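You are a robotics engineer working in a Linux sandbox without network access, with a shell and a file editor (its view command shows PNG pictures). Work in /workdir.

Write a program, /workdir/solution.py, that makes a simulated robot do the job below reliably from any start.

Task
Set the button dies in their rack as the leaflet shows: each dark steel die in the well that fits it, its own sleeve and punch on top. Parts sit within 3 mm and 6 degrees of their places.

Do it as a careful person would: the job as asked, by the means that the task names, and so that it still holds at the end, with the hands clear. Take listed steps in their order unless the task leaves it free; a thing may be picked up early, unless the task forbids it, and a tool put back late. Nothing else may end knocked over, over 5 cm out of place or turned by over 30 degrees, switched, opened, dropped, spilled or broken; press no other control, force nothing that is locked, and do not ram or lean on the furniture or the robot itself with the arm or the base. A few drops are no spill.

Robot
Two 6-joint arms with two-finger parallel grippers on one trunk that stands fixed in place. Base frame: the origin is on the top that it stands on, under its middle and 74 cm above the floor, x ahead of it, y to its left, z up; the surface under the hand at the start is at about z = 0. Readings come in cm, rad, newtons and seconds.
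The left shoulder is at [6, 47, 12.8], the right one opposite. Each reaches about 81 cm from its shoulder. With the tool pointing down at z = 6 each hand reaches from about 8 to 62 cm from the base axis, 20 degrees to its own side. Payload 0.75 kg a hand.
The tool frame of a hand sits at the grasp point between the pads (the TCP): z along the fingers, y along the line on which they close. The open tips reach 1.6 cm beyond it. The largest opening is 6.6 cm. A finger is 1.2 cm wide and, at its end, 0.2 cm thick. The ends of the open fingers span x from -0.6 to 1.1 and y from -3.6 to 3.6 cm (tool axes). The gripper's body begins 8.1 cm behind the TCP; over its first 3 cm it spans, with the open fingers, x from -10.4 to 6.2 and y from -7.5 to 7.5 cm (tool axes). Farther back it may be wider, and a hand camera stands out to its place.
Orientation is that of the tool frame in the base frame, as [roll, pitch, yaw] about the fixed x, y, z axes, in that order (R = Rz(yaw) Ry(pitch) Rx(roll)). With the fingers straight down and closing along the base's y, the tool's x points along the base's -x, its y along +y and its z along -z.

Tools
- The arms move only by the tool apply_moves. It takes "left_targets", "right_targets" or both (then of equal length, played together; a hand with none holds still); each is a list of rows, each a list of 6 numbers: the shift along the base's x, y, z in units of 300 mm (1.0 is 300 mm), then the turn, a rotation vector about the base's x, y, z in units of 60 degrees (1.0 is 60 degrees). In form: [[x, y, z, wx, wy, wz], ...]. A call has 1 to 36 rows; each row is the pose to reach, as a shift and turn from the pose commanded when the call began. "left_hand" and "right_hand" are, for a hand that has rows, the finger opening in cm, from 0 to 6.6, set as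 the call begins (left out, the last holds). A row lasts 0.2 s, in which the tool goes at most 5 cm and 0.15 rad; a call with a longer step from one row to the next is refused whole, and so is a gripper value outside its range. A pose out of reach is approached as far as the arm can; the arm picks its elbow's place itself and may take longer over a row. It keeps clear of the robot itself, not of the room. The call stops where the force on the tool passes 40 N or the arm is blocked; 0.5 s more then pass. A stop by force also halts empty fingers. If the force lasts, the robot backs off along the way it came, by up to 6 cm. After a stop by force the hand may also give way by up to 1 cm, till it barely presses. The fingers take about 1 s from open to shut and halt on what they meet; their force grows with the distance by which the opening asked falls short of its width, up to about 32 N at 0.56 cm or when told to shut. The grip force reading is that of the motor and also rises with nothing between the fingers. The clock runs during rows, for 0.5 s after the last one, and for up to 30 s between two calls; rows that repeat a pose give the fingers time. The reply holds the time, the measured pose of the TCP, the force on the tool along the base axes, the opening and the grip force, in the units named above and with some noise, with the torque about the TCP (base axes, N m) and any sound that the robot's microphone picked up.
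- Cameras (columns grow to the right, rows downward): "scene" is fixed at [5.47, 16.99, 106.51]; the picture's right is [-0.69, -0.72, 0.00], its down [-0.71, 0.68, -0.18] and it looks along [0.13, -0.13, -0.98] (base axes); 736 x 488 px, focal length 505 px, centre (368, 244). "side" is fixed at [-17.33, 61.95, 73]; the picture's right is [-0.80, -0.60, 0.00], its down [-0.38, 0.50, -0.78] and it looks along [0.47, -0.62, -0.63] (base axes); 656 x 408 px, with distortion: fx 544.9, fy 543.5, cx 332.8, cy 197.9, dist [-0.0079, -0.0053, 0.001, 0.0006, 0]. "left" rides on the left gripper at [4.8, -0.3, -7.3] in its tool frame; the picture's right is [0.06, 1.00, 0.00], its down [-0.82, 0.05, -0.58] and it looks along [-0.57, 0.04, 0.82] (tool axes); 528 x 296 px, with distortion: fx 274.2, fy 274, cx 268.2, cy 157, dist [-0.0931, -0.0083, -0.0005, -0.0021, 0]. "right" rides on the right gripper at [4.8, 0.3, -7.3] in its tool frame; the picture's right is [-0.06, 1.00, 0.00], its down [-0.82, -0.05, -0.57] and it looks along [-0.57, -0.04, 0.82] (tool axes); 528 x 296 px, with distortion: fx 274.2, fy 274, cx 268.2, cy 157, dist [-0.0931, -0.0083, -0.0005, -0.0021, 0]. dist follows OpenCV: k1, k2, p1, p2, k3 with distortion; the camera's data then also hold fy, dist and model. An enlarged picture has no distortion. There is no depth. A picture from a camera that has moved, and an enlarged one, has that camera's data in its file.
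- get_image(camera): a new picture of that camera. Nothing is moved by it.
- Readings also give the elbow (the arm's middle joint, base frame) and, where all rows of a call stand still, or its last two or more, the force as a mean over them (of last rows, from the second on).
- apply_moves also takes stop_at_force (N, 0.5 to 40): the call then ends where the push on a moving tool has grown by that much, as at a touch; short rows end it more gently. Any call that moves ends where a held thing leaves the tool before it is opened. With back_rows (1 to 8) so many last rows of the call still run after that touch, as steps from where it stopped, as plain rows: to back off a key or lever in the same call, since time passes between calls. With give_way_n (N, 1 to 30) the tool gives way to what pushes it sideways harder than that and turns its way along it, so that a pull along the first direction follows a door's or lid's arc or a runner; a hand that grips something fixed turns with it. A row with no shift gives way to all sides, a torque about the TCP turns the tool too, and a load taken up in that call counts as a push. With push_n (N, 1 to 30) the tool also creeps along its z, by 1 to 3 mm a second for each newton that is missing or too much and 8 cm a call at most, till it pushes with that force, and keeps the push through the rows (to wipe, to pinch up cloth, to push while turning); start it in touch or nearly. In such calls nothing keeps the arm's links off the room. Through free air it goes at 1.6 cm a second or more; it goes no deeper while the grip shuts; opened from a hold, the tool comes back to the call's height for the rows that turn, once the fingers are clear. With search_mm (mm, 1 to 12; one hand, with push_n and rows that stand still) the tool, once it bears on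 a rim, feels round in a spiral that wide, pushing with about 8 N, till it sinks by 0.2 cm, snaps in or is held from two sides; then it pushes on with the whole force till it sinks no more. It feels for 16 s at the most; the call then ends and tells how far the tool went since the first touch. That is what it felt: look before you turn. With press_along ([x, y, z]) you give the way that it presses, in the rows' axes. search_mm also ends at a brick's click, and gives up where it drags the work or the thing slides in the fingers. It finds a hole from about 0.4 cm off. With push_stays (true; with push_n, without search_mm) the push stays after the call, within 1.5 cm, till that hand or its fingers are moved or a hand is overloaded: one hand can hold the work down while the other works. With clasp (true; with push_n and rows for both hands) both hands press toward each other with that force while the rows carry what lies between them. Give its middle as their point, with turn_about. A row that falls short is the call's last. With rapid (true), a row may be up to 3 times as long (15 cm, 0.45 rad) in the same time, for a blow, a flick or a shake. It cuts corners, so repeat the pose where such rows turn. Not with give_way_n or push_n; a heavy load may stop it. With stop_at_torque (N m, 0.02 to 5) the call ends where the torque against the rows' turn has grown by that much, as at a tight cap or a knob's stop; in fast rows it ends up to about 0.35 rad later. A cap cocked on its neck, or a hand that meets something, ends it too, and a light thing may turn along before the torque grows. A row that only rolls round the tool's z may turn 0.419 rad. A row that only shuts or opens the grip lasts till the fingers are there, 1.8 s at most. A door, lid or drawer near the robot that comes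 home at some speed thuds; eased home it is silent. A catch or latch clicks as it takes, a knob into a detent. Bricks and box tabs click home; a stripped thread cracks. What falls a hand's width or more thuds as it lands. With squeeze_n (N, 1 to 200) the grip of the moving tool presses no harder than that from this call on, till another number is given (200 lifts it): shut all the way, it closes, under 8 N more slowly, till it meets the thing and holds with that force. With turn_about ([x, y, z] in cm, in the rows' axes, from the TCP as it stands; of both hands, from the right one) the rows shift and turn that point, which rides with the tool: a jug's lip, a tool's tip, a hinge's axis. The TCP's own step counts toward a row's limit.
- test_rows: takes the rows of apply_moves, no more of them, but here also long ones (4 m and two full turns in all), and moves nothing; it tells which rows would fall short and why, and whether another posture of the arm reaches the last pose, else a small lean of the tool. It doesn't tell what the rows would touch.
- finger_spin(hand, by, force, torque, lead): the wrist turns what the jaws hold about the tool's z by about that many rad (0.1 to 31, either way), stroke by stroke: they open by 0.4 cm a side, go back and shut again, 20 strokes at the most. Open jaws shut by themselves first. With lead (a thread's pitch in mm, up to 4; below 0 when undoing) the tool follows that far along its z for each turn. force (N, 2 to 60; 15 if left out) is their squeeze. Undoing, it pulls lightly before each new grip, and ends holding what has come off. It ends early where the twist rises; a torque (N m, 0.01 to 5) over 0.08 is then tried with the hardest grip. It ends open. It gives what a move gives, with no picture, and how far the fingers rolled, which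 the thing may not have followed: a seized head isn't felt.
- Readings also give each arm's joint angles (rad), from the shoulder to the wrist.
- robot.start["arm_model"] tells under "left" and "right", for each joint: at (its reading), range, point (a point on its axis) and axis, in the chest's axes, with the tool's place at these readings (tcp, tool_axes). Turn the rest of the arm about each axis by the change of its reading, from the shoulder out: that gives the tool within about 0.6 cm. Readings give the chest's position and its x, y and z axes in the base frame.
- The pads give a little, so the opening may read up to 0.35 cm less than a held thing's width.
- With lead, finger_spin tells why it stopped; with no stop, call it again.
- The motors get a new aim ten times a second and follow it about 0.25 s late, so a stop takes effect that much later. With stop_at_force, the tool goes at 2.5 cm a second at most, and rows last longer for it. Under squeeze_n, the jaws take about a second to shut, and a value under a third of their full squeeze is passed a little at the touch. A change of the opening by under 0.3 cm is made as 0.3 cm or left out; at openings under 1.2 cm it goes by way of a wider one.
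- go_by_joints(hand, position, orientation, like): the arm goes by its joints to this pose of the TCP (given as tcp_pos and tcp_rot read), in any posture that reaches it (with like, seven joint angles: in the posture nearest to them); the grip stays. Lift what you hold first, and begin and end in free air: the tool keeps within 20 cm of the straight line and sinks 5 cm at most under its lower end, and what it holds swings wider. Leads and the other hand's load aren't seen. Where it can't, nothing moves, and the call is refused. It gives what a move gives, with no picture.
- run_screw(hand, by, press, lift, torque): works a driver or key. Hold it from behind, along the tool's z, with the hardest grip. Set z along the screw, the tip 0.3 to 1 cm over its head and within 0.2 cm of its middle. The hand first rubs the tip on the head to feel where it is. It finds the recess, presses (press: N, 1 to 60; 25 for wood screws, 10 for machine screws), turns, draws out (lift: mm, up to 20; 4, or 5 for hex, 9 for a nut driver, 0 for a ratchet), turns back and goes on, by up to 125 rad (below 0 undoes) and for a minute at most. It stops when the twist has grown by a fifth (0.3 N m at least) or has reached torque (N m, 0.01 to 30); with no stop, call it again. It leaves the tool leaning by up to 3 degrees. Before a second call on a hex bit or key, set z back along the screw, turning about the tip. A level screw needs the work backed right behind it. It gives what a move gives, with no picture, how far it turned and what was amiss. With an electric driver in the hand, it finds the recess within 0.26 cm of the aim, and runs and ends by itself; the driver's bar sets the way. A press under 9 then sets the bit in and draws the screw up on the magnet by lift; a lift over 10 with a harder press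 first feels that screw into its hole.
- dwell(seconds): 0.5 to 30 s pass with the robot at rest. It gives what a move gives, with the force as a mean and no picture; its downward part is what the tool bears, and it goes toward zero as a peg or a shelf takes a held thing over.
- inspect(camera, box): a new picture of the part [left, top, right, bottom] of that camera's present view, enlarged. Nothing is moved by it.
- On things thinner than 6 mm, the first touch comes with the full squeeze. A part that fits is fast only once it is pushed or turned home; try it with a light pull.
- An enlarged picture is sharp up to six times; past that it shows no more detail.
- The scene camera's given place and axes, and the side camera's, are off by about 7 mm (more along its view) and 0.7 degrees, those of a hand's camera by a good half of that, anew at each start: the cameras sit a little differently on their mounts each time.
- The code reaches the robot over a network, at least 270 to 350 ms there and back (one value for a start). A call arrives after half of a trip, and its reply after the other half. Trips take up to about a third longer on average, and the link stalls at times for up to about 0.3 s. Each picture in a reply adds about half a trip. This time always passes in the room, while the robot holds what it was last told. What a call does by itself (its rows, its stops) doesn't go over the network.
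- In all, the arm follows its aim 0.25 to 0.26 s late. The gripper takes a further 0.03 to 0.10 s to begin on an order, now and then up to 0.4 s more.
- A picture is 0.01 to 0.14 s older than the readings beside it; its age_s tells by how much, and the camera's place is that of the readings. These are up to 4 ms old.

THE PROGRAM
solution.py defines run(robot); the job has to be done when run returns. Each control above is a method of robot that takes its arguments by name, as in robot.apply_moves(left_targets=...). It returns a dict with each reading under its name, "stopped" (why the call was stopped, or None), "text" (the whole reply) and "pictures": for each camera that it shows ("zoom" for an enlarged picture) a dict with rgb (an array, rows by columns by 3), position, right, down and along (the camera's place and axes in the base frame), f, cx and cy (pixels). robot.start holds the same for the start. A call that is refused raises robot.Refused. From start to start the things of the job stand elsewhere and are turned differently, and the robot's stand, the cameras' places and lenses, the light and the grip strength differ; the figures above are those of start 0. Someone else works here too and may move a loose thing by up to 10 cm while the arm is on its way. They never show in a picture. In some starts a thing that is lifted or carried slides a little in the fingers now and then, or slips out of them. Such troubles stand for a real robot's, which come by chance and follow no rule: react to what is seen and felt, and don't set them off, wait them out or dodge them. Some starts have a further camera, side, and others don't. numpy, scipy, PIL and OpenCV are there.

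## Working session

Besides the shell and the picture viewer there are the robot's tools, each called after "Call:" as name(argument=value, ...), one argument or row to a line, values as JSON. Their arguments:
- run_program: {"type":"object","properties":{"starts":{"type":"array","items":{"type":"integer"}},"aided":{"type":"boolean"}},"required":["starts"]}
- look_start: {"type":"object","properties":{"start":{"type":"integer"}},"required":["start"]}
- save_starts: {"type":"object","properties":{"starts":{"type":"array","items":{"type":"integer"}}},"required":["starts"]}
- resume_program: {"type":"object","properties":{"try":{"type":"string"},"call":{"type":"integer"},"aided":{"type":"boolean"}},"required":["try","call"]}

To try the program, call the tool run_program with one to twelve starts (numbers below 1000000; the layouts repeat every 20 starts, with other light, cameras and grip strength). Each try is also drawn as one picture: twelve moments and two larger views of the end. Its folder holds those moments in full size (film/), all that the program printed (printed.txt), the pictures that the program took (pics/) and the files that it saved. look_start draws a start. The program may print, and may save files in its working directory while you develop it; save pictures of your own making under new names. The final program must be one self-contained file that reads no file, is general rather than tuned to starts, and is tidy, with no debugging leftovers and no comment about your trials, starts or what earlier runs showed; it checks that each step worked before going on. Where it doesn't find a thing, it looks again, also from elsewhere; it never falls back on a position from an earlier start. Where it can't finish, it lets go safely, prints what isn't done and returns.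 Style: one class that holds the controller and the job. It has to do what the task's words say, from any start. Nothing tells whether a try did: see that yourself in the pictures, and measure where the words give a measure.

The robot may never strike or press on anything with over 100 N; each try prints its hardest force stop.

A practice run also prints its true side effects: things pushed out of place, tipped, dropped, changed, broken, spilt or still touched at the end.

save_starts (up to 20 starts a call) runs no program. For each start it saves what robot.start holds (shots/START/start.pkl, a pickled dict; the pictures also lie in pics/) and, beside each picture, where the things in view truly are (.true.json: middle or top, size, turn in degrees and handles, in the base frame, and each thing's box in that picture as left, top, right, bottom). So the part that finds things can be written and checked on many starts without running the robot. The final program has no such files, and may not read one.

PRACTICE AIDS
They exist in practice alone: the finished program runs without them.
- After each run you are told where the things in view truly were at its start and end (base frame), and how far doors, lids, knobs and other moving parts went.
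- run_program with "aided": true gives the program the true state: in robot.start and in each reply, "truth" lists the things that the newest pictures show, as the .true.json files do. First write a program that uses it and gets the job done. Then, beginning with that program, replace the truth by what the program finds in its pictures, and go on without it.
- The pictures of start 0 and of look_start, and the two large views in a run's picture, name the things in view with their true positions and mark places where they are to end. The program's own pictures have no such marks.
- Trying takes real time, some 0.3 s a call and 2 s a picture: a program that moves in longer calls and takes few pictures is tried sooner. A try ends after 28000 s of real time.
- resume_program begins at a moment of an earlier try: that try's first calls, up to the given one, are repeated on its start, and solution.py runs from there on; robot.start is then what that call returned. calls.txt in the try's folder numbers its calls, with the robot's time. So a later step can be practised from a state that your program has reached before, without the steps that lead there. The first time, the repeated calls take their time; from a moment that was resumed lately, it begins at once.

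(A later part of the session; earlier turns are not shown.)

```bash
cd /workdir && cat dev/c_parts.py dev/d_survey.py
```

```text
# The shapes, with radii given as insets from the size's RADIUS and heights over the foot.
RIMS = {"die": [(0.105, 0), (0.01, 0.1), (0.01, 2.33), (0.065, 2.4), (0.505, 2.4), (0.505, 3.19), (0.605, 3.3)],
        "sleeve": [(0.065, 0), (0.012, 0.07), (0.025, 1.2), (0.012, 2.33), (0.065, 2.4),
                   (0.355, 0), (0.475, 0.125), (0.475, 2.275), (0.355, 2.4)],
        "punch": [(0.61, 0), (0.505, 0.1), (0.205, 1.35), (0.35, 2.8)]}
WALLS = {"die": [(0.01, 0.1, 2.33), (0.505, 2.4, 3.19)], "sleeve": [(0.012, 0.07, 2.33)],
         "punch": [(0.505, 0.1, 1.35), (0.205, 1.35, 2.6)]}
SOLIDS = {"die": [(0.03, 9, 0.11, 2.32), (0.12, 9, 0.01, 2.39), (0.525, 9, 2.39, 3.18), (0.62, 9, 3.1, 3.29)],
          "sleeve": [(0.04, 0.46, 0.125, 2.275), (0.08, 0.34, 0.01, 2.39)],
          "punch": [(0.62, 9, 0.01, 0.2), (0.525, 9, 0.11, 1.4), (0.225, 9, 1.36, 2.55), (0.37, 9, 2.5, 2.79)]}


def part_hides(part, points, eye, grow=0.0):
    """Which points, in the part's axes about its middle, it hides from the eye."""
    if part.kind == "rack":
        return under_rack_top(points, eye)
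    hidden = np.zeros(len(points), bool)
    ray, r = eye - points, RADIUS[part.size]
    rise = np.where(np.abs(ray[:, 2]) < 1e-6, 1e-6, ray[:, 2])
    closest = -(points[:, :2] * ray[:, :2]).sum(1) / np.maximum((ray[:, :2] ** 2).sum(1), 1e-9)
    for outer, inner, low, high in SOLIDS[part.kind]:
        a, b = np.sort(np.clip((np.array([[low - grow], [high + grow]]) - HEIGHT[part.kind] / 2 - points[:, 2]) / rise, 0, 1), 0)
        first, last, least = (np.linalg.norm(points[:, :2] + ray[:, :2] * s[:, None], axis=1) for s in (a, b, np.clip(closest, a, b)))
        hidden |= (b > a) & (least < r - outer + grow) & (np.maximum(first, last) > r - inner - grow)
    return hidden


def part_outline(part, eye):
    """The rims and the sides of a part, in its axes about its middle, as seen from the eye."""
    r, half = RADIUS[part.size], HEIGHT[part.kind] / 2
    pieces = [circle(Z * (z - half), r - inset, int(16 * (r + 1 - inset))) for inset, z in RIMS[part.kind]]
    for inset, low, high in WALLS[part.kind]:
        for s in (-1, 1):
            a = np.arctan2(eye[1], eye[0]) + s * np.arccos(min((r - inset) / max(np.hypot(*eye[:2]), 1e-6), 1))
            side = (r - inset) * np.array([np.cos(a), np.sin(a), 0])
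            pieces.append(line(side + Z * (low - half), side + Z * (high - half), 0.2))
    points, tangents = joined(pieces)
    seen = ~part_hides(part, points, eye)
    return points[seen], tangents[seen]


def unhidden(view, points, tangents, others):
    """Leaves out the edges that lie off the picture or behind other parts."""
    seen = in_sight(view, points)
    for other in others:
        seen &= ~part_hides(other, (points - other.t) @ other.R, (view.eye - other.t) @ other.R, 0.1)
    return points[seen], tangents[seen]


def part_edges(part, others=()):
    def edges(view, R, t):
        points, tangents = part_outline(part, (view.eye - t) @ R)
        return unhidden(view, points @ R.T + t, tangents @ R.T, others)
    return edges


def seat_of(rack, part, height=None):
    """The middle of a part in its seat, or the point at a height over its well."""
    return rack.t + rack.R @ (WELLS[part.size] + Z * (SEAT[part.kind] + HEIGHT[part.kind] / 2 if height is None else height))


def rack_edges(seated=(), others=()):
    """The edges of the rack and of the parts that sit in it."""
    outlines = {}

    def outline(eye):
        middles = [seat_of(Record(R=np.eye(3), t=np.zeros(3)), part) for part in seated]
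        pieces = [part_outline(part, eye - middle) for part, middle in zip(seated, middles)]
        points, tangents = joined([RACK_EDGES] + [(p + middle, t) for (p, t), middle in zip(pieces, middles)])
        seen = ~under_rack_top(points, eye)
        for part, middle in zip(seated, middles):
            seen &= ~part_hides(part, points - middle, eye - middle)
        return points[seen], tangents[seen]

    def edges(view, R, t):
        eye = (view.eye - t) @ R
        key = tuple(np.round(eye * 20 / eye[2]))
        if key not in outlines:
            outlines[key] = outline(eye)
        points, tangents = outlines[key]
        return unhidden(view, points @ R.T + t, tangents @ R.T, others)
    return edges


def without_rack(view, rack, seated):
    """The view with the edges of the rack and of the parts in it masked, so that they don't pass for another part's."""
    points, tangents = rack_edges(seated)(view, rack.R, rack.t)
    mask = np.zeros(view.rgb.shape[:2], np.uint8)
    for point, tangent in zip(points, tangents):
        ends = np.round(project(view, [point - 0.22 * tangent, point + 0.22 * tangent])).astype(int).tolist()
        cv2.line(mask, *ends, 1, max(2, round(0.12 * view.f / np.linalg.norm(point - view.eye))))
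    return changed(view, mask=(mask > 0) | (view.mask is not None and view.mask))


def near_rack(rack, point, margin):
    return (np.abs((point - rack.t) @ rack.R)[:2] < [4 + margin, 14.2 + margin]).all()


def tilt_of(R):
    return np.arccos(np.clip(R[2, 2], -1, 1))


def stands(R):
    """Whether a part stands on its foot or on its head."""
    return abs(R[2, 2]) > 0.995


def levelled(R):
    return np.diag([1, np.sign(R[2, 2]), np.sign(R[2, 2])]) if stands(R) else R


def tipped(R, by):
    """A part's axes, tipped in each of four directions."""
    return [turn(way * by * axis) @ R for axis in frame_about(R[:, 2]).T[:2] for way in (-1, 1)]


def drop_to_rest(part, R):
    """How far the part's middle is over its lowest point."""
    return max((RADIUS[part.size] - inset) * np.sin(tilt_of(R)) - (z - HEIGHT[part.kind] / 2) * R[2, 2] for inset, z in RIMS[part.kind])


# The ways in which a part can rest on the table, and the further ones when it has fallen into the rack.
ANY_WAY, ASKEW = ([rot_z(a) @ rot_y(tilt) for tilt, n in tilts for a in np.arange(n) * 2 * np.pi / n]
                  for tilts in (((0, 1), (np.pi, 1), (0.5, 8), (1.45, 18)), ((0.25, 6), (0.75, 14), (1.05, 16), (1.85, 18), (2.3, 14))))
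# The top view: a grid in the rack's axes.
CELL = 0.2
GRID = np.stack(np.meshgrid(np.arange(-35, 35, CELL), np.arange(-63, 63, CELL), indexing="ij"), -1)


def disc(across):
    return cv2.getStructuringElement(cv2.MORPH_ELLIPSE, (int(across / CELL) | 1,) * 2)


def cell_of(points):
    cells = np.clip(np.round((points[..., :2] - GRID[0, 0]) / CELL).astype(int), 0, np.array(GRID.shape[:2]) - 1)
    return cells[..., 0], cells[..., 1]


def top_view(view, rack, z):
    """The picture's log colours on the grid at a height, and where it has them."""
    view = shrunk(view, rack.t, 7)
    points = GRID @ rack.R[:, :2].T + rack.t + Z * (z - rack.t[2])
    uv = project(view, points).astype(np.float32)
    rgb = cv2.remap(view.rgb.astype(np.float32), uv, None, cv2.INTER_LINEAR, borderMode=cv2.BORDER_REPLICATE)
    return np.log(rgb + 8), in_sight(view, points) & rgb.any(-1)


def hue(logs):
    return np.stack([logs[..., 0] - logs[..., 1], logs[..., 1] - logs[..., 2]], -1)


def largest(mask, counted=True):
    """The connected piece of a mask that has the most cells that count."""
    labels = cv2.connectedComponents(mask.astype(np.uint8))[1]
    return mask & (labels == np.bincount(labels[mask & counted], minlength=1).argmax())


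def opened(mask, across):
    return cv2.morphologyEx(mask.astype(np.uint8), cv2.MORPH_OPEN, disc(across)) > 0


def closed(mask, across):
    return cv2.morphologyEx(mask.astype(np.uint8), cv2.MORPH_CLOSE, disc(across)) > 0


def grown(mask, by):
    return cv2.dilate(mask.astype(np.uint8), disc(2 * by)) > 0


def find_rack(view, seated):
    """Searches the table for the rack, turned any way."""
    middle, edges, guesses = np.array([32, 0, RACK_TOP]), rack_edges(seated), []
    small = shrunk(view, middle, 3.5)
    for yaw in np.arange(48) * np.pi / 24:
        points, tangents = edges(small, rot_z(yaw), middle)
        shifts, scores = best_shifts([small], points[::3], tangents[::3], 24, 1.0, 2)
        guesses += [(score, yaw, on_plane(view, project(view, middle + shift), RACK_TOP)) for shift, score in zip(shifts, scores)]
    fits = [locate(cut(view, t, 20), edges, rot_z(yaw), t, [1, 1, 1, 0.012, 0.012, 0.08], 1.5, 2, 4.5)
            for _, yaw, t in sorted(guesses, key=lambda g: -g[0])[:10]]
    return max(fits, key=lambda fit: fit.score)


def foot_line(paper):
    """The ends of the straight edge that the paper turns to the rack, in the rack's axes."""
    angles, reach = np.arange(0, 2 * np.pi, 0.01), np.arange(6, 50, CELL / 2)
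    rays = np.stack([np.cos(angles), np.sin(angles)], 1)[:, None] * reach[:, None]
    hit = paper[cell_of(rays)]
    points = rays[np.arange(len(rays)), hit.argmax(1)][hit.any(1)]
    if len(points) < 40:
        return None
    near = max((np.abs((points - a) @ unit(b - a)[::-1].dot([[1, 0], [0, -1]])) < 0.25 for a, b in zip(points, np.roll(points, 30, 0))), key=sum)
    middle = points[near].mean(0)
    along = np.linalg.svd(points[near] - middle, full_matrices=False)[2][0]
    return middle + np.outer(np.percentile((points[near] - middle) @ along, [0, 100]), along)


def map_table(view, rack):
    """Tells the mat, the leaflet and the other large things from the table by their colours, and gives each its heights."""
    on_rack = (np.abs(GRID) < [4.8, 15]).all(-1)
    logs, shown = top_view(view, rack, MAT_TOP)
    mat_hue = np.median(hue(logs)[grown(on_rack, 5) & ~grown(on_rack, 2)], 0)
    like_mat = np.linalg.norm(hue(logs) - mat_hue, axis=2) < 0.25
    mat = opened(closed(largest(opened(like_mat & shown, 1.0)), 3), 4)
    box = cv2.boxPoints(cv2.minAreaRect(np.argwhere(mat)[:, ::-1].astype(np.float32)))
    mat = cv2.fillConvexPoly(np.zeros(mat.shape, np.uint8), np.round(box).astype(np.int32), 1) > 0
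    logs, shown = top_view(view, rack, 0)
    table = np.median(logs[grown(mat, 8) & ~grown(mat, 2) & shown], 0)
    tint, light = hue(logs) - hue(table), (logs - table).mean(2)
    paper = (tint[..., 1] < -0.1) & (np.abs(tint[..., 0] + 0.08) < 0.15) & (light > -0.8) & ~mat & shown
    paper = largest(opened(closed(paper, 0.6), 1.2), light > 0)
    foot, leaflet = foot_line(paper), np.zeros(mat.shape, np.float32)
    if foot is not None:
        along = unit(foot[1] - foot[0])
        behind = (GRID - foot[0]) @ unit(foot[0] - along * (foot[0] @ along))
        paper = closed(paper, 8) & (behind > 0.3)
        abreast = np.abs((GRID - foot.mean(0)) @ along) < np.linalg.norm(foot[1] - foot[0]) / 2 + 0.5
        leaflet += np.clip(behind / np.tan(LEAFLET_LEAN), 0, 28) * abreast
    clutter = (np.linalg.norm(tint, axis=2) > 0.22) & ~grown(mat, 1.0) & (shown | ~like_mat)
    clutter = opened(closed(clutter, 1.0), 6) & ~grown(paper, 1)
    return Record(R=rack.R, t=rack.t, logs=logs, shown=shown, mat=mat, leaflet=leaflet, clutter=clutter, colour=table, mat_hue=mat_hue,
                  open=~paper & ~clutter & (np.abs(GRID @ rack.R[0, :2] + rack.t[0] - 34) < 26))


def table_cell(table, points):
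    return cell_of((np.asarray(points) - table.t) @ table.R)


def matched(view, table):
    """Another camera's view in the colours of the one that mapped the table."""
    logs, shown = top_view(view, table, 0)
    shared = shown & table.shown & table.open
    gain = np.exp(np.median((table.logs - logs)[shared], 0)) if shared.sum() > 200 else 1
    return changed(view, rgb=np.clip((view.rgb + 8.0) * gain - 8, 1, 255).astype(np.uint8))


def behind_leaflet(table, eye, point):
    ray = point + np.outer(np.arange(0, 40, 0.5), unit(eye - point))
    return (table.leaflet[table_cell(table, ray)] > ray[:, 2]).any()


def floor_under(table, rack, point):
    if near_rack(rack, point, 0):
        return RACK_TOP
    return MAT_TOP * any(table.mat[table_cell(table, point + 0.5 * circle(0, 1, 8)[0])])


def brass_share(view, table, part, R, t):
    """How much of a part's place in the picture has the colour of brass."""
    points = part_outline(part, (view.eye - t) @ R)[0] @ R.T * 0.9 + t
    u, v = np.round(project(view, points[in_sight(view, points)])).astype(int).T
    return np.mean(hue(np.log(view.rgb[v, u] + 8.0))[:, 1] - hue(table.colour)[1] > 0.45) if len(u) else 0.0


def close_up(view, place, density, lift=0.0):
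    """What a view shows around a place, fine and rough and each also unshaded; lift is how far things there lie over the floor."""
    fine = shrunk(cut(view, place, 5.5), place, density)
    rough = shrunk(fine, place, 9)
    return Record(place=place, lift=lift, fine=[fine, unshaded(fine)], rough=[rough, unshaded(rough)])


def fit_part(spot, table, rack, part, others, upright=False, polish=0):
    """The pose in which a part best explains a close-up."""
    poses = ANY_WAY[:1] if upright else ANY_WAY + ASKEW * bool(near_rack(rack, spot.place, 0.5))
    edges, view = part_edges(part, others), spot.fine[0]

    def grounded(R, t):
        return on_plane(view, project(view, t), floor_under(table, rack, t) + spot.lift + drop_to_rest(part, R))

    def settle(R, t):
        prior = (R, grounded(R, t), np.diag(np.array([2, 2, 0.5] + [0.01 if stands(R) else 0.3] * 3) ** -2.0))
        fit = refine(spot.fine, edges, *prior[:2], prior, (3, 2, 1.5))
        fit = refine([view], edges, fit.R, fit.t, prior, (1, 1))
        brass = brass_share(view, table, part, fit.R, fit.t)
        possible = (brass > 0.15 if part.kind == "sleeve" else brass < 0.25) and not behind_leaflet(table, view.eye, fit.t)
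        fit.score, length = support(view, edges, fit) if possible else (0, 0)
        fit.evidence = (fit.score + 0.7 * support(spot.fine[1], edges, fit)[0] - 0.45) * length * (1 + stands(R) * (0.1 + 0.3 * R[2, 2]))
        return fit
    guesses = []
    for R in (R for R in poses if part.kind != "sleeve" or R[2, 2] > -0.5):
        t = grounded(R, spot.place)
        points, tangents = edges(spot.rough[0], R, t)
        if len(points) >= 8:
            guesses += [(score + stands(R), R, t + shift) for shift, score in zip(*best_shifts(spot.rough, points, tangents, 2.4, 0.8, 2))]
    fits = [Record(R=np.eye(3), t=spot.place, score=0.0, evidence=0.0)]
    fits += [settle(R, t) for _, R, t in sorted(guesses, key=lambda g: -g[0])[:14]]
    for _ in range(polish):
        for fit in sorted(fits, key=lambda fit: -fit.evidence)[:2]:
            fits += [settle(levelled(fit.R), fit.t + by * axis) for axis in view.axes[:2] for by in (-0.6, -0.3, 0.3, 0.6)]
            fits += [settle(R, fit.t) for R in tipped(fit.R, 0.25)]
    return max(fits, key=lambda fit: fit.evidence)


def outline_on_grid(view, table, points, z):
    """The cells at a height that these points' hull covers in the view."""
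    cells = np.stack(table_cell(table, on_plane(view, project(view, points), z))[::-1], 1)
    return cv2.fillConvexPoly(np.zeros(GRID.shape[:2], np.uint8), cv2.convexHull(cells.astype(np.int32)), 1) > 0


def find_spots(view, table, rack, known):
    """Places where something small and not yet known stands out from what lies beside it, the plainest first."""
    logs, shown = top_view(view, table, 2.5)
    features = np.dstack([2 * hue(logs), 0.6 * logs.mean(2)])
    beside = median_filter(features[:, ::3], (1, 25, 1), mode="nearest").repeat(3, 1)[:, :GRID.shape[1]]
    bodies = [np.vstack([circle(foot + Z * z, r)[0] for z in (0, high)]) for foot, r, high in ROBOT]
    bodies += [np.vstack([circle(Z * z, RADIUS[p.size] + 0.5)[0] for z in (-1.7, 1.7)]) @ p.R.T + p.t for p in known]
    bodies += [1.05 * RACK_EDGES[0] @ rack.R.T + rack.t]
    usable = shown & table.open & ~np.any([outline_on_grid(view, table, points, 2.5) for points in bodies], 0)
    odd = np.min([np.linalg.norm(features - beside, axis=2), 2 * np.linalg.norm(hue(logs) - table.mat_hue, axis=2) - 0.2,
                  3 * np.linalg.norm(hue(logs) - hue(table.colour), axis=2) + np.maximum((logs - table.colour).mean(2), 0)], 0)
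    odd = (np.clip(odd, 0, 0.6) * usable).astype(np.float32)
    odd = cv2.GaussianBlur(cv2.morphologyEx(cv2.blur(odd, (3, 3)), cv2.MORPH_OPEN, disc(1.2)), (0, 0), 0.9 / CELL)
    peaks = np.argwhere((odd == cv2.dilate(odd, disc(4.4))) & (odd > 0.06))
    return [table.t + table.R @ np.r_[GRID[i, j], 2.5 - RACK_TOP] for i, j in sorted(peaks, key=lambda p: -odd[p[0], p[1]])]


def identify(view, table, rack, parts, decoys, bars, on_rack):
    """Gives a pose to those parts without one that the view shows: first to standing dies and sleeves, then to any that
    pass the bars in turn. Decoys are places known to hold none; on_rack adds the rack's top to the search."""
    view = without_rack(view, rack, [part for part in parts if part.seated])
    for upright, least in [(True, 0.6)] + [(False, bar) for bar in bars]:
        known = [part for part in parts if part.t is not None]
        wanted = [part for part in parts if part.t is None and not (upright and part.kind == "punch")]
        spots = [spot for spot in find_spots(view, table, rack, known) if away(spot, decoys)][:len(parts) - len(known) + 3]
        if on_rack and not upright:
            spots += list(lattice([-3.9, 0, 3.9], np.linspace(-14, 14, 8), [1.5]) @ rack.R.T + rack.t)
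        if not wanted or not spots:
            continue
        spots, loose = [close_up(view, spot, 18) for spot in spots], [part for part in known if not part.seated]
        fits = [[fit_part(spot, table, rack, part, loose, upright) for spot in spots] for part in wanted]
        gain = np.array([[fit.evidence * (fit.score > least and away(fit.t, decoys)) for fit in row] for row in fits])
        for i, j in sorted(zip(*linear_sum_assignment(gain, maximize=True)), key=lambda pair: -gain[pair]):
            part, fit = wanted[i], fits[i][j]
            if gain[i, j] > 0.8 * gain[:, j].max() > 0 and away(fit.t, [other.t for other in loose]):
                part.R, part.t = levelled(fit.R), fit.t
                part.sure = tilt_of(fit.R) < 0.1 and fit.score > 0.55 and not near_rack(rack, fit.t, 0.5)
                loose.append(part)
```

```bash
cd /workdir && cat dev/e_plan.py
```

```text
# Planning. The room is a map of heights, widened by each of these margins in turn.
MARGINS = (0.1, 0.3, 0.6, 1.0, 1.6)
CRAMP = (np.inf, 8, 3, 1, 0.3, 0)
JOINT_LIMITS = np.array([[-2.6, -1.7, ELBOW_SET + 0.3, -2.4, 0.25, -2.85], [2.6, 1.15, 2.95, 2.4, 2.1, 2.85]])
# The farthest that a wrist travels from its shoulder.
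STRETCH = 59.5
# How far over its foot the pads take a part, and how far their ends reach beyond that.
WAIST, GRIP_DEPTH = {"die": 1.6, "sleeve": 1.2, "punch": 2.05}, 0.5
# How far the tool can tilt either way with its fingers at the table.
LEAN = (-0.87, 0.7)
# How far over a grasp the hand waits, and how far it may dip under its way while it travels.
HOVER, DIP = 4.0, 1.0


def by_ends(grip):
    """Whether a part that lies so in the tool's axes has its end faces to the pads."""
    return abs(grip.R[1, 2]) > 0.7


def grip_width(part, grip):
    return HEIGHT[part.kind] if by_ends(grip) else 2 * RADIUS[part.size] - 0.4 * (part.kind == "punch")


def safe_tilt(part):
    """Let go with no more tilt than this, a part falls back on its foot."""
    return 0.5 * np.arctan2(RADIUS[part.size] - RIMS[part.kind][0][0], 1.65 if part.kind == "punch" else 1.4)


def gripper_hull(width):
    """Points on a gripper, in its tool axes."""
    u, v, rise = lattice([0, 0.33, 0.67, 1], [0, 1], np.r_[0:3:0.4, 3:8:0.8]).T
    finger = np.stack([-0.13 - 0.34 * rise + u * (1.01 + 0.54 * rise), width / 2 + v * (0.15 + 0.44 * rise), TIP - rise], 1)
    body = lattice(np.linspace(-10.4, 6.2, 9), np.linspace(-7.5, 7.5, 8), [-8.1, -11.1])
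    camera = lattice([3, 4.8, 6.5], [-2, 0, 2], [-6.1])
    wrist = [circle(-Z * z, 6, 12)[0] for z in (15, 20, 24)]
    return np.vstack([finger, finger * [1, -1, 1], body, camera, camera * [1.2, 1, 1.3]] + wrist)


def approach_hull(width):
    """Points on a gripper all along its way in to a grasp."""
    return np.vstack([gripper_hull(width) - Z * back for back in (0, HOVER / 2, HOVER)])


def part_hull(part, pose):
    rims = [circle(Z * (z - HEIGHT[part.kind] / 2), RADIUS[part.size] - inset, 16)[0] for inset, z in RIMS[part.kind]]
    return np.vstack(rims) @ pose.R.T + pose.t


def height_map(table, rack, parts, robot_at):
    heights = np.max([MAT_TOP * table.mat, 11 * table.clutter, table.leaflet], 0).astype(np.float32)
    bodies = [circle(foot + np.r_[robot_at, high], r)[0] for foot, r, high in ROBOT] + [RACK_EDGES[0] @ rack.R.T + rack.t]
    for points in bodies + [part_hull(part, part) for part in parts]:
        outline = cv2.convexHull(np.stack(table_cell(table, points)[::-1], 1).astype(np.int32))
        heights = np.maximum(heights, cv2.fillConvexPoly(np.zeros_like(heights), outline, float(points[:, 2].max())))
    widened = np.stack([cv2.dilate(heights, disc(2 * m)) + 0.1 + m / 4 for m in MARGINS], -1)
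    return Record(table=table, heights=heights, widened=widened)


def cramp(room, points):
    """The cost of being this close to things: infinite if the points touch them."""
    return CRAMP[(room.widened[table_cell(room.table, points)] < points[:, 2:]).all(0).sum()]


def rests(room, part, pose):
    """Whether a part in this pose neither floats nor is sunk in the table."""
    points = part_hull(part, pose)
    cells = table_cell(room.table, points)
    floor = cv2.erode(np.maximum(np.minimum(room.heights, MAT_TOP), room.table.leaflet), disc(2))
    return (points[:, 2] - room.widened[cells][:, 3]).min() < 0.3 and (points[:, 2] - floor[cells]).min() > -0.65


def joints(arm, p, R):
    """The joint readings at which the arm's tool truly has this pose."""
    return inverse(arm.hand, p - np.r_[arm.error[6:], 0], R) - arm.error[:6]


def tool_at(arm, q):
    p, R = forward(arm.hand, q + arm.error[:6])
    return p + np.r_[arm.error[6:], 0], R


def strain(arm, R, *places):
    """The cost of poses for being near the ends of the joints' ranges: infinite beyond them."""
    q = np.array([joints(arm, p, R) for p in places])
    spare = np.minimum(q - JOINT_LIMITS[0], JOINT_LIMITS[1] - q).min(0)
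    return np.inf if spare.min() < 0 else np.sum(np.maximum(1 - spare / 0.3, 0) ** 2) + 0.1 * np.abs(q[0, [3, 5]]).sum()


def staleness(arm, p, R):
    """The cost of a pose for being like those that the arm has tried already."""
    return 3 * sum(np.linalg.norm(p - old.p) < 3 and np.sum(R * old.R) > 2.85 for old in arm.tried)


def slant_of(grip):
    """The tilt of the tool at which a part that lies so in its axes stands upright."""
    return np.arctan2(grip.R[0, 2], -grip.R[2, 2])


def foot_of(part, pose):
    return pose.t - pose.R[:, 2] * HEIGHT[part.kind] / 2


def seat_pose(arm, rack, part, grip, gap):
    """The tool's pose that holds a part upright with its foot so far over the rim of its seat."""
    R = rack.R @ down(-SIDE[arm.hand] * np.pi / 2 * np.sign(rack.R[0, 0]), slant_of(grip))
    return seat_of(rack, part, RIM[part.kind] + gap) - R @ foot_of(part, grip), R


def can_seat(arm, rack, part, grip):
    p, R = seat_pose(arm, rack, part, grip, 2.5)
    return not by_ends(grip) and abs(slant_of(grip)) < 0.25 and strain(arm, R, p) < 0.8


def grips(part):
    """The ways in which a part may lie in the tool's axes once it is taken, each with its cost."""
    upright, pad = tilt_of(part.R) < 0.1, X * PAD_X + Z * (TIP - GRIP_DEPTH)
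    for slant, shallow in product(np.radians([0, -10, 10, -20, 20, -30, 30] if upright else np.r_[-175:181:5]), (0, 0.45)):
        if not shallow or stands(part.R):
            R = down(0, slant).T
            grip = Record(R=R, t=pad + R[:, 2] * (HEIGHT[part.kind] / 2 - WAIST[part.kind]) + Z * shallow, turn=R.T)
            if part.kind == "sleeve" and abs(slant) > np.pi / 2:
                grip.R, slant = down(0, slant - np.pi).T, slant - np.pi * np.sign(slant)
            left_over = abs(slant - np.clip(slant, *LEAN))
            yield (6 if upright else 2) * abs(slant) + 6 * left_over + 6 * (left_over > 0.8 * safe_tilt(part)) + 6 * shallow, grip
    for side in (-1, 1) if abs(part.R[2, 2]) < 0.4 else ():
        R = turn(X * side * np.pi / 2)
        yield 16, Record(R=R, t=pad + Z * (RADIUS[part.size] - 0.25) * (part.kind == "sleeve"), turn=R.T)


def plan_grasp(arms, room, rack, part):
    """The best way to take a part, or None."""
    best, sweeps = Record(cost=np.inf), {}
    for price, grip in sorted(grips(part), key=lambda way: way[0]):
        widths = [min(grip_width(part, grip) + 2 * gap, OPEN) for gap in (0.8, 0.45)]
        for width in set(widths) - set(sweeps):
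            sweeps[width] = approach_hull(width)
        prices = [price + 6 * (not can_seat(arm, rack, part, grip)) + 0.3 * arm.parked for arm in arms]
        for spin in np.arctan2(part.R[2, 1], part.R[2, 0]) + np.arange(24) * np.pi / 12:
            R = part.R @ rot_z(spin) @ grip.turn
            p = part.t - R @ grip.t
            for arm, cost in zip(arms, np.add(prices, 4 * R[2, 1] ** 2 + by_ends(grip) * (1 + R[2, 2]))):
                if R[2, 2] < -0.55 and abs(R[2, 1]) < 0.6 and cost < best.cost:
                    cost += strain(arm, R, p, p - HOVER * R[:, 2] + Z) + staleness(arm, p, R)
                    for width, extra in zip(widths, (0, 1.5)):
                        if cost + extra < best.cost and (total := cost + extra + cramp(room, sweeps[width] @ R.T + p)) < best.cost:
                            best = Record(cost=total, arm=arm, p=p, R=R, width=width, grip=grip)
    return best if best.cost < np.inf else None


def free_spots(room):
    """Level places on the table or the mat, and the cost of what stands near each."""
    heights, pick = room.heights, np.s_[::8, ::8]
    free = (cv2.erode(heights, disc(5.6)) >= cv2.dilate(heights, disc(7)) - 0.01) & room.table.open & room.table.shown & (heights < MAT_TOP + 0.1)
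    near = sum((cv2.dilate(heights, disc(across)) > heights + 0.1)[pick][free[pick]] for across in (8.4, 10))
    return np.c_[GRID[pick][free[pick]], heights[pick][free[pick]] - RACK_TOP] @ room.table.R.T + room.table.t, 0.4 * near


def plan_set_down(arm, arms, room, rack):
    """Where and how to put the held part down so that it is best taken up again, or None."""
    part, ways = arm.part, []
    for tilt in np.r_[np.clip(slant_of(arm.grip), *LEAN), -0.95:0.8:0.085]:
        axis = down(0, tilt) @ arm.grip.R[:, 2]
        rest = unit(axis * ([0, 0, 1] if abs(axis[2]) > 0.7 else [1, 1, 0]))
        off = np.linalg.norm(axis - rest)
        unsafe = off > (safe_tilt(part) if rest[2] > 0 else 0.12)
        ways.append((8 * (1 - rest[2]) + 5 * off + 0.1 * abs(tilt) + 40 * unsafe, tilt, rest))
    spots, costs = free_spots(room)
    costs += 0.08 * np.linalg.norm(spots - seat_of(rack, part), axis=1) + 0.5 * (spots[:, 2] < 0.5)
    costs += [strain(arm, down(), spot + 8 * Z) for spot in spots]
    hull, options = approach_hull(min(grip_width(part, arm.grip) + 1.6, OPEN)), []
    for k in np.argsort(costs)[:60]:
        for (price, tilt, rest), yaw in product(sorted(ways, key=lambda way: way[0])[:8], np.arange(12) * np.pi / 6):
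            R = down(yaw, tilt)
            p = spots[k] + Z * drop_to_rest(part, R @ arm.grip.R) - R @ arm.grip.t
            cost = price + costs[k] + strain(arm, R, p, p - HOVER * R[:, 2], p + 5 * Z) + staleness(arm, p, R)
            if cost < np.inf:
                resting = levelled(frame_about(rot_z(yaw) @ rest))
                after = Record(kind=part.kind, size=part.size, R=resting, t=spots[k] + Z * drop_to_rest(part, resting))
                cost += cramp(room, hull @ R.T + p)
                options.append(Record(cost=cost, arm=arm, p=p, R=R, after=after, key=(k, *resting[:, 2].round(1))))
    best, tried = Record(cost=np.inf), set()
    for option in sorted(options, key=lambda option: option.cost):
        if option.key not in tried and len(tried) < 30 and option.cost + 0.8 < best.cost:
            tried.add(option.key)
            grasp = plan_grasp(arms, room, rack, option.after)
            option.cost += grasp.cost if grasp else 100
            best = min(best, option, key=lambda option: option.cost)
    return best if best.cost < np.inf else None


def plan_look(arms, room, point, distance, unlike=None):
    """A pose from which a hand's camera sees a point from about so far away, unlike an earlier one if given, or None."""
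    best, hull = Record(cost=np.inf), gripper_hull(OPEN)
    for arm, tilt, yaw, back in product(arms, (0, 0.3, -0.3, 0.55), np.arange(12) * np.pi / 6, (1, 1.3)):
        R = down(yaw, tilt)
        sight = R @ unit(Z - 0.45 * X)
        p = point - R @ arm.eye - sight * distance * back
        cost = strain(arm, R, p) + staleness(arm, p, R) + abs(tilt - 0.3) + back + 0.5 * arm.parked
        cost += 10 * max(sight @ unlike.sight - 0.8, 0) if unlike else 0
        if cost < best.cost and (cost := cost + 2 * cramp(room, hull @ R.T + p)) < best.cost:
            best = Record(cost=cost, arm=arm, p=p, R=R, sight=sight)
    return best if best.cost < np.inf else None


def straight(start, goal, step):
    """Poses on the line from one pose to another, at most step apart."""
    (p0, R0), (p1, R1) = start, goal
    spin = turn_of(R1 @ R0.T)
    n = int(max(np.linalg.norm(p1 - p0) / step, np.linalg.norm(spin) / 0.115)) + 1
    return [(p0 + (p1 - p0) * k / n, turn(spin * k / n) @ R0) for k in range(1, n + 1)]


def drawn_in(arm, p, R):
    """A pose, moved toward the shoulder if the elbow would be nearly straight in it."""
    out = p - np.r_[arm.error[6:], 0] - R[:, 2] * WRIST - SHOULDER * [1, SIDE[arm.hand], 1]
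    return p - unit(out * [1, 1, 0]) * max(np.linalg.norm(out) - STRETCH, 0), R


def way_out(arm, room, hull, p, R):
    """The pose near by in which a hand that is hemmed in has the most room."""
    def cost(shift):
        half, whole = (cramp(room, hull @ R.T + p + share * shift) for share in (0.5, 1))
        return min(half, 20) + min(whole, 40) + min(strain(arm, R, p + shift), 10) + 0.1 * np.linalg.norm(shift)
    return p + min(lattice([0, -3, 3, -6, 6], [0, -3, 3, -6, 6], [0, 3]), key=cost), R


def plan_leg(arm, room, hull, start, goal):
    """Poses that lead from one pose up, across and down to another, as low as the room allows."""
    best = Record(cost=np.inf, poses=[])
    lowest = [(hull @ R[2]).min() + p[2] for p, R in (start, goal)]
    q0, q1 = joints(arm, *start), joints(arm, *goal)
    shares = np.linspace(0, 1, int(max(np.linalg.norm(goal[0] - start[0]) / 2.4, np.abs(q1 - q0).max() / 0.08)) + 3)
    shares = shares ** 2 * (3 - 2 * shares)
    turns = [tool_at(arm, q0 + s * (q1 - q0))[1] for s in shares]
    for floor, bulge, arch in product((5.6, 6.5, 7.5, 9, 10.5, 13, 18), (0, -6, 6, 12), (0, 3, 7)):
        cost = 0.1 * (floor + abs(bulge) / 2 + arch)
        if cost < best.cost:
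            a, b = (pose[0] + Z * max(floor - low, 0) for pose, low in zip((start, goal), lowest))
            poses = [drawn_in(arm, a + s * (b - a) + np.sin(np.pi * s) * (bulge * X + arch * Z), R) for s, R in zip(shares, turns)]
            points = np.vstack([hull @ R.T + p for p, R in poses])
            cost += 2 * cramp(room, points) + min(cramp(room, points - Z * DIP), 4) + (points[:, 2].min() < 5)
        if cost < best.cost:
            q = np.array([joints(arm, p, R) for p, R in poses])
            if ((q > JOINT_LIMITS[0] - 0.15) & (q < JOINT_LIMITS[1] + 0.1)).all() and np.abs(np.diff(q, axis=0)).max() < 0.5:
                best = Record(cost=cost, poses=straight(start, poses[0], 2) + poses[1:] + straight(poses[-1], goal, 2))
    return best


def plan_path(arm, room, hull, start, goal):
    """The poses on the way from one pose to another, by a pose in free air if need be, or None."""
    ways = [[plan_leg(arm, room, hull, start, goal)]]
    for share in (0, 0.5, 1) if ways[0][0].cost > 5 else ():
        heading = (1 - share) * joints(arm, *start)[0] + share * joints(arm, *goal)[0]
        via = tool_at(arm, np.array([heading, -0.2, 1.9, 0, np.pi - 1.7, 0]))
        ways.append([plan_leg(arm, room, hull, start, via), plan_leg(arm, room, hull, via, goal)])
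    legs = min(ways, key=lambda legs: sum(leg.cost for leg in legs))
    return [pose for leg in legs for pose in leg.poses] if all(leg.poses for leg in legs) else None
```

```bash
cd /workdir && sed -n 1,290p dev/f_job.py
```

```text
# Backing every joint off by this much and coming in again leaves its friction always the same way.
RUN_UP = np.array([13, 36, 28, -20, -22, 20]) / 1000
# The gap under a part as it is aimed, and how far it then goes in while held.
GAP, PLUNGE = 0.45, {"die": 0.9, "sleeve": 0.9, "punch": 1.2}
# The least share of its outline by which a part counts as seen.
SEEN = {"die": 0.5, "sleeve": 0.5, "punch": 0.38}
TRIES = 24


def new_part(kind, size):
    """R and t: the pose, if known; sure: that pose has been seen plainly; misses: tries at seating it in one grip."""
    return Record(kind=kind, size=size, R=None, t=None, sure=False, handled=False, seated=False,
                  tries=0, misses=0, searches=0)


def name_of(part):
    return f"{SIZES[part.size]} {part.kind}"


def rows_for(arm, poses):
    p0, R0 = arm.command
    return [np.r_[(p - p0) / 30, turn_of(R @ R0.T) / (np.pi / 3)].tolist() for p, R in poses]


class DieSetter:
    """Drives the two arms and does the job. A step that goes wrong raises RuntimeError and is taken up anew."""

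    def __init__(self, robot):
        self.robot, self.reading = robot, robot.start
        self.arms = [self.new_arm(hand) for hand in SIDE]
        self.parts = [new_part(kind, size) for kind in KINDS for size in range(len(SIZES))]
        self.cameras = [camera for camera in ("side", "scene") if camera in robot.start["pictures"]]
        self.rack, self.table, self.camera_drop, self.decoys = None, None, 0.0, []

    def new_arm(self, hand):
        """error: offsets of the six joints and of the base in x and y; sag: how far joints rest from their commands."""
        doubt = np.diag(np.r_[np.radians([0.9, 0.5, 0.6, 2, 2, 2]), 1.5, 1.5] ** 2)
        arm = Record(hand=hand, error=np.zeros(8), doubt=doubt, sag=np.zeros(6), part=None, grip=None, tried=[],
                     lens=make_view(self.robot.start["pictures"][hand]), parked=False, ready=False)
        p, R = arm.command = self.read(arm)
        arm.eye, arm.axes = (arm.lens.eye - p) @ R, arm.lens.axes @ R
        return arm

    # Moving.

    def read(self, arm):
        return (np.array(self.reading[arm.hand + "_tcp_pos"], float),
                Rotation.from_euler("xyz", self.reading[arm.hand + "_tcp_rot"]).as_matrix())

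    def angles(self, arm):
        return inverse(arm.hand, *self.read(arm))

    def tool(self, arm):
        return tool_at(arm, self.angles(arm))

    def width(self, arm):
        return self.reading[arm.hand + "_width"]

    def send(self, arm, commands, width=None):
        """Plays joint commands as rows, and checks that the arm got through and still holds its part."""
        poses = [arm.command]
        for q in commands:
            poses += straight(poses[-1], forward(arm.hand, q), 4.8)
        poses = poses[1:]
        while poses:
            rows = list(takewhile(lambda row: np.linalg.norm(row[3:]) < 2.1, rows_for(arm, poses[:36])))
            options = {} if width is None else {arm.hand + "_hand": float(width)}
            self.reading = self.robot.apply_moves(**{arm.hand + "_targets": rows}, **options)
            arm.command, arm.parked, poses = poses[len(rows) - 1], False, poses[len(rows):]
            trouble = self.reading["stopped"] or (np.linalg.norm(self.read(arm)[0] - arm.command[0]) > 4 and "the arm fell short")
            if trouble:
                arm.command = self.read(arm)
            if arm.part and (trouble or self.width(arm) < grip_width(arm.part, arm.grip) - 0.6):
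                self.check_hold(arm)
            if trouble:
                raise RuntimeError(trouble)

    def check_hold(self, arm):
        self.reading = self.robot.dwell(seconds=1.5)
        if self.width(arm) < grip_width(arm.part, arm.grip) - 0.6:
            arm.part.t, arm.part, self.decoys = None, None, []
            raise RuntimeError("it slipped out of the fingers")

    def follow(self, arm, poses, width=None):
        """Takes the tool through poses, leading each joint by its friction, and learns the sag from where it ends."""
        first = last = self.angles(arm)
        lead = np.clip((inverse(arm.hand, *arm.command) + arm.sag - last) / LAG, -1, 1)
        commands, run = [], np.zeros(6)
        for pose in poses:
            q = joints(arm, *pose)
            run = np.where(run * (q - last) > 0, run, 0) + q - last
            lead, last = np.clip(lead + (q - last) / 0.0013, -1, 1), q
            sag = arm.sag + DROOP * (outreach(q) - outreach(first))
            commands.append(q - sag + LAG * lead)
        self.send(arm, commands, width)
        off = self.angles(arm) - commands[-1]
        arm.sag = np.where(np.abs(run) > 0.004, 0.3 * sag + 0.7 * (off + LAG * lead), np.clip(sag, off - LAG, off + LAG))
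        if np.linalg.norm(self.tool(arm)[0] - poses[-1][0]) > 2.6:
            arm.sag = np.zeros(6)

    def go(self, arm, p, R, step=1.2, within=np.inf):
        for _ in range(3):
            self.follow(arm, straight(self.tool(arm), (p, R), step))
            if np.abs(self.tool(arm)[0] - p).max() < within:
                break

    def travel(self, arm, p, R, width=None):
        """Takes the tool to a pose, clear of everything in the room."""
        hull = gripper_hull(max(self.width(arm), width or 0))
        if arm.part:
            hull = np.vstack([hull, part_hull(arm.part, arm.grip)])
        room = self.room(arm.part)
        for _ in range(2):
            if poses := plan_path(arm, room, hull, self.tool(arm), (p, R)):
                return self.follow(arm, poses, width)
            self.go(arm, *way_out(arm, room, hull, *self.tool(arm)))
        raise RuntimeError("there is no clear way for the hand")

    def approach(self, plan, off=np.zeros(3), width=OPEN):
        """Takes a hand to a place off a planned pose, and asks the robot whether the arm could go on from there."""
        arm = self.use(plan.arm)
        arm.tried.append(plan)
        self.travel(arm, plan.p + off, plan.R, width)
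        rows = rows_for(arm, [forward(arm.hand, joints(arm, plan.p, plan.R) - arm.sag)])
        if off.any() and f"{arm.hand} hand would fall short" in self.robot.test_rows(**{arm.hand + "_targets": rows}):
            arm.tried.append(plan)
            raise RuntimeError("the arm can't get there this way")
        return arm

    def draw_back(self, arm, by=HOVER):
        p, R = self.tool(arm)
        self.go(arm, p - by * R[:, 2], R)

    def set_fingers(self, arm, width):
        self.send(arm, [inverse(arm.hand, *arm.command)] * 2, width)

    def park(self, arm):
        if not arm.parked:
            pose = np.array([22, 61 * SIDE[arm.hand], 27]), down(0.7 * SIDE[arm.hand])
            if self.table:
                self.travel(arm, *pose)
            else:
                self.go(arm, *pose, step=3)
            arm.parked = True

    def use(self, arm):
        """Clears the other arm away, and has this one measured."""
        self.park(self.arms[arm is self.arms[0]])
        if not arm.ready:
            self.measure_arm(arm)
        return arm

    # Seeing.

    def seated(self):
        return [part for part in self.parts if part.seated]

    def standing(self, but=None):
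        """The parts whose places are known."""
        return [part for part in self.parts if part.t is not None and part is not but]

    def room(self, but=None):
        robot_at = np.mean([arm.error[6:] for arm in self.arms if arm.ready] or [(0, 0)], 0)
        return height_map(self.table, self.rack, self.standing(but), robot_at)

    def beside(self, part, place):
        """What may hide a part at a place."""
        return [other for other in self.standing(part) if np.linalg.norm(other.t - place) < 7] + [self.rack]

    def look(self, arm, point, size):
        """The hand camera's view of what lies within size of a point."""
        p, R = self.tool(arm)
        lens = changed(arm.lens, eye=p + R @ arm.eye, axes=arm.axes @ R.T)
        whole = np.array(lens.rgb.shape[1::-1])
        half = whole * min(size * lens.f / np.linalg.norm(point - lens.eye) / whole[1], 0.5)
        middle = np.clip(project(lens, point), half, whole - half)
        reply = self.robot.inspect(camera=arm.hand, box=np.r_[middle - half, middle + half].round().astype(int).tolist())
        self.reading = {**self.reading, **reply}
        p, R = self.tool(arm)
        view = changed(make_view(reply["pictures"]["zoom"]), eye=p + R @ arm.eye, axes=arm.axes @ R.T)
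        view.mask = finger_mask(view, p, R, self.width(arm))
        return view

    def measure_arm(self, arm):
        """Finds the camera's place from the fingers in its picture, and the joints' offsets from the rack."""
        side, views = SIDE[arm.hand], []
        self.travel(arm, self.rack.t + [0, 9 * side, 10], down())
        for width in (2.0, OPEN):
            self.set_fingers(arm, width)
            p, R = self.tool(arm)
            view = self.look(arm, p + R[:, 2], 2.9)
            views.append(changed(view, eye=arm.eye, axes=arm.axes, mask=None, width=self.width(arm)))
        fit = fit_fingers(views)
        if fit.score < 0.55:
            raise RuntimeError("the fingers don't show plainly")
        arm.eye, arm.axes = (arm.eye - fit.t) @ fit.R, arm.axes @ fit.R
        for yaw in (0, -side * np.pi / 2):
            self.go(arm, self.rack.t + [0, 10 * side, 9], down(yaw), step=2)
            self.correct(arm, self.sight_rack(arm, self.look(arm, self.rack.t + Y * 8 * side, 9), 4))
        arm.ready = True

    def sight_rack(self, arm, view, reach):
        """The rack's pose as this view has it."""
        edges, spread = rack_edges(self.seated(), [arm.part] if arm.part else []), [1, 1, 1, 0.05, 0.05, 0.05]
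        fit = locate(view, edges, self.rack.R, self.rack.t, spread, reach, 1 + int(reach), 8 if reach > 1 else 4.5)
        if fit.score < (0.6 if arm.ready else 0.75):
            fits = [locate(view, edges, rot_z(yaw) @ self.rack.R, self.rack.t + Z * rise, spread, reach + 1.5, 3, 8)
                    for yaw, rise in product((-0.16, -0.08, 0, 0.08, 0.16), (-0.8, 0, 0.8))]
            fit = max(fit, *fits, key=lambda fit: fit.score)
        if fit.score < 0.45:
            self.rack.sure = False
            raise RuntimeError("the rack isn't where it was")
        return fit

    def correct(self, arm, fit):
        """Corrects the arm's offsets by where its camera saw the rack (a Kalman step)."""
        p, R = self.tool(arm)
        back = self.rack.R @ fit.R.T
        off = np.r_[back @ (p - fit.t) + self.rack.t - p, turn_of(back)]
        H = np.c_[jacobian(arm.hand, self.angles(arm)), np.eye(6, 2)]
        arm.doubt = arm.doubt + np.diag(np.radians([0.05, 0.05, 0.05, 0.15, 0.15, 0.15, 0, 0]) ** 2)
        gain = arm.doubt @ H.T @ np.linalg.inv(H @ arm.doubt @ H.T + np.diag(np.repeat([0.07, 0.012], 3) ** 2))
        arm.error, arm.doubt = arm.error + gain @ off, arm.doubt - gain @ H @ arm.doubt

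    def sight_held(self, arm, view, others=()):
        """Finds how the part lies in the fingers now."""
        part, (p, R) = arm.part, self.tool(arm)
        edges, axes = part_edges(part, others), np.kron(np.eye(2), R)

        def attempt(swing, spread, reach):
            info = axes @ np.diag(np.array([0.3, 0.08, 0.3, 0.012, spread, 0.012]) ** -2.0) @ axes.T
            return locate(view, edges, R @ rot_y(swing) @ arm.grip.R, p + R @ arm.grip.t, info, reach, 2, 4.5)
        fit = attempt(0, 0.03, 0.4)
        if fit.score < SEEN[part.kind] + 0.12 or np.linalg.norm(fit.t - p - R @ arm.grip.t) > 0.2:
            slid = max((attempt(swing, 0.15, 1.2) for swing in (-0.5, -0.25, 0, 0.25, 0.5)), key=lambda fit: fit.score)
            fit = slid if slid.score > fit.score + 0.04 else fit
        if fit.score > 0.6 * SEEN[part.kind]:
            arm.grip = Record(R=R.T @ fit.R, t=(fit.t - p) @ R)
        part.R, part.t = R @ arm.grip.R, p + R @ arm.grip.t
        return fit

    def sight_loose(self, arm, part):
        """Finds just how a part lies under the hand."""
        view, edges = self.look(arm, part.t, 4), part_edges(part, self.beside(part, part.t))
        level = stands(part.R) and not near_rack(self.rack, part.t, 0.5)
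        spread = [1, 1, 0.6] + [0.012 if level else 0.15] * 3
        fits = [locate(view, edges, part.R, part.t, spread, 2, 3, 4.5)]
        if not level and fits[0].score < 0.7:
            fits += [locate(view, edges, R, part.t, spread, 2, 3, 4.5) for R in tipped(part.R, 0.2)]
        return max(fits, key=lambda fit: fit.score)

    def enlarged(self, plain, rack):
        """The fixed camera's view of the table around the rack, enlarged piece by piece."""
        pieces = int(np.ceil(15 * np.linalg.norm(rack.t - plain.eye) / plain.f))
        size = np.array(plain.rgb.shape[1::-1]) // pieces
        tiles = project(plain, GRID[20:-20:5, 30:-30:5].reshape(-1, 2) @ rack.R[:, :2].T + rack.t) // size
        tiles = np.unique(tiles[((tiles >= 0) & (tiles < pieces)).all(1)].astype(int), axis=0)
        boxes = [np.r_[tile * size, (tile + 1) * size].tolist() for tile in tiles]
        return stitched([self.robot.inspect(camera=self.cameras[0], box=box)["pictures"]["zoom"] for box in boxes])

    def overview(self):
        """A fixed camera's view of the table, and the rack in it. The cameras take turns till one has found the rack."""
        for arm in self.arms:
            self.park(arm)
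        if self.rack is None:
            self.cameras.reverse()
        plain = make_view(self.robot.get_image(camera=self.cameras[0])["pictures"][self.cameras[0]])
        rack, edges = self.rack or find_rack(plain, []), rack_edges(self.seated())
        view = self.enlarged(plain, rack)
        view.eye = view.eye - Z * self.camera_drop
        spread = [1, 1, 0.05 if self.rack else 2, 0.012, 0.012, 0.03]
        fit = locate(cut(view, rack.t, 20), edges, rack.R, rack.t, spread, 0, 1, 3)
        if fit.score < 0.4:
            rack = find_rack(view, self.seated())
            place = on_plane(view, project(view, rack.t), RACK_TOP)
            fit = locate(cut(view, place, 20), edges, rack.R, place, spread, 0, 1, 3)
        if fit.score < 0.3:
            raise RuntimeError("the rack isn't to be seen")
        if self.rack is None:
            self.camera_drop = fit.t[2] - RACK_TOP
            view.eye = view.eye - Z * self.camera_drop
        R = rot_z(np.arctan2(fit.R[1, 0], fit.R[0, 0]))
        return view, Record(kind="rack", R=R, t=np.r_[fit.t[:2], RACK_TOP], sure=True)

    def survey(self, bars=(0.48, 0.36)):
        """Maps the table, checks the places known for loose parts, and looks for the other parts."""
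        view, self.rack = self.overview()
        self.table = map_table(view, self.rack)
```

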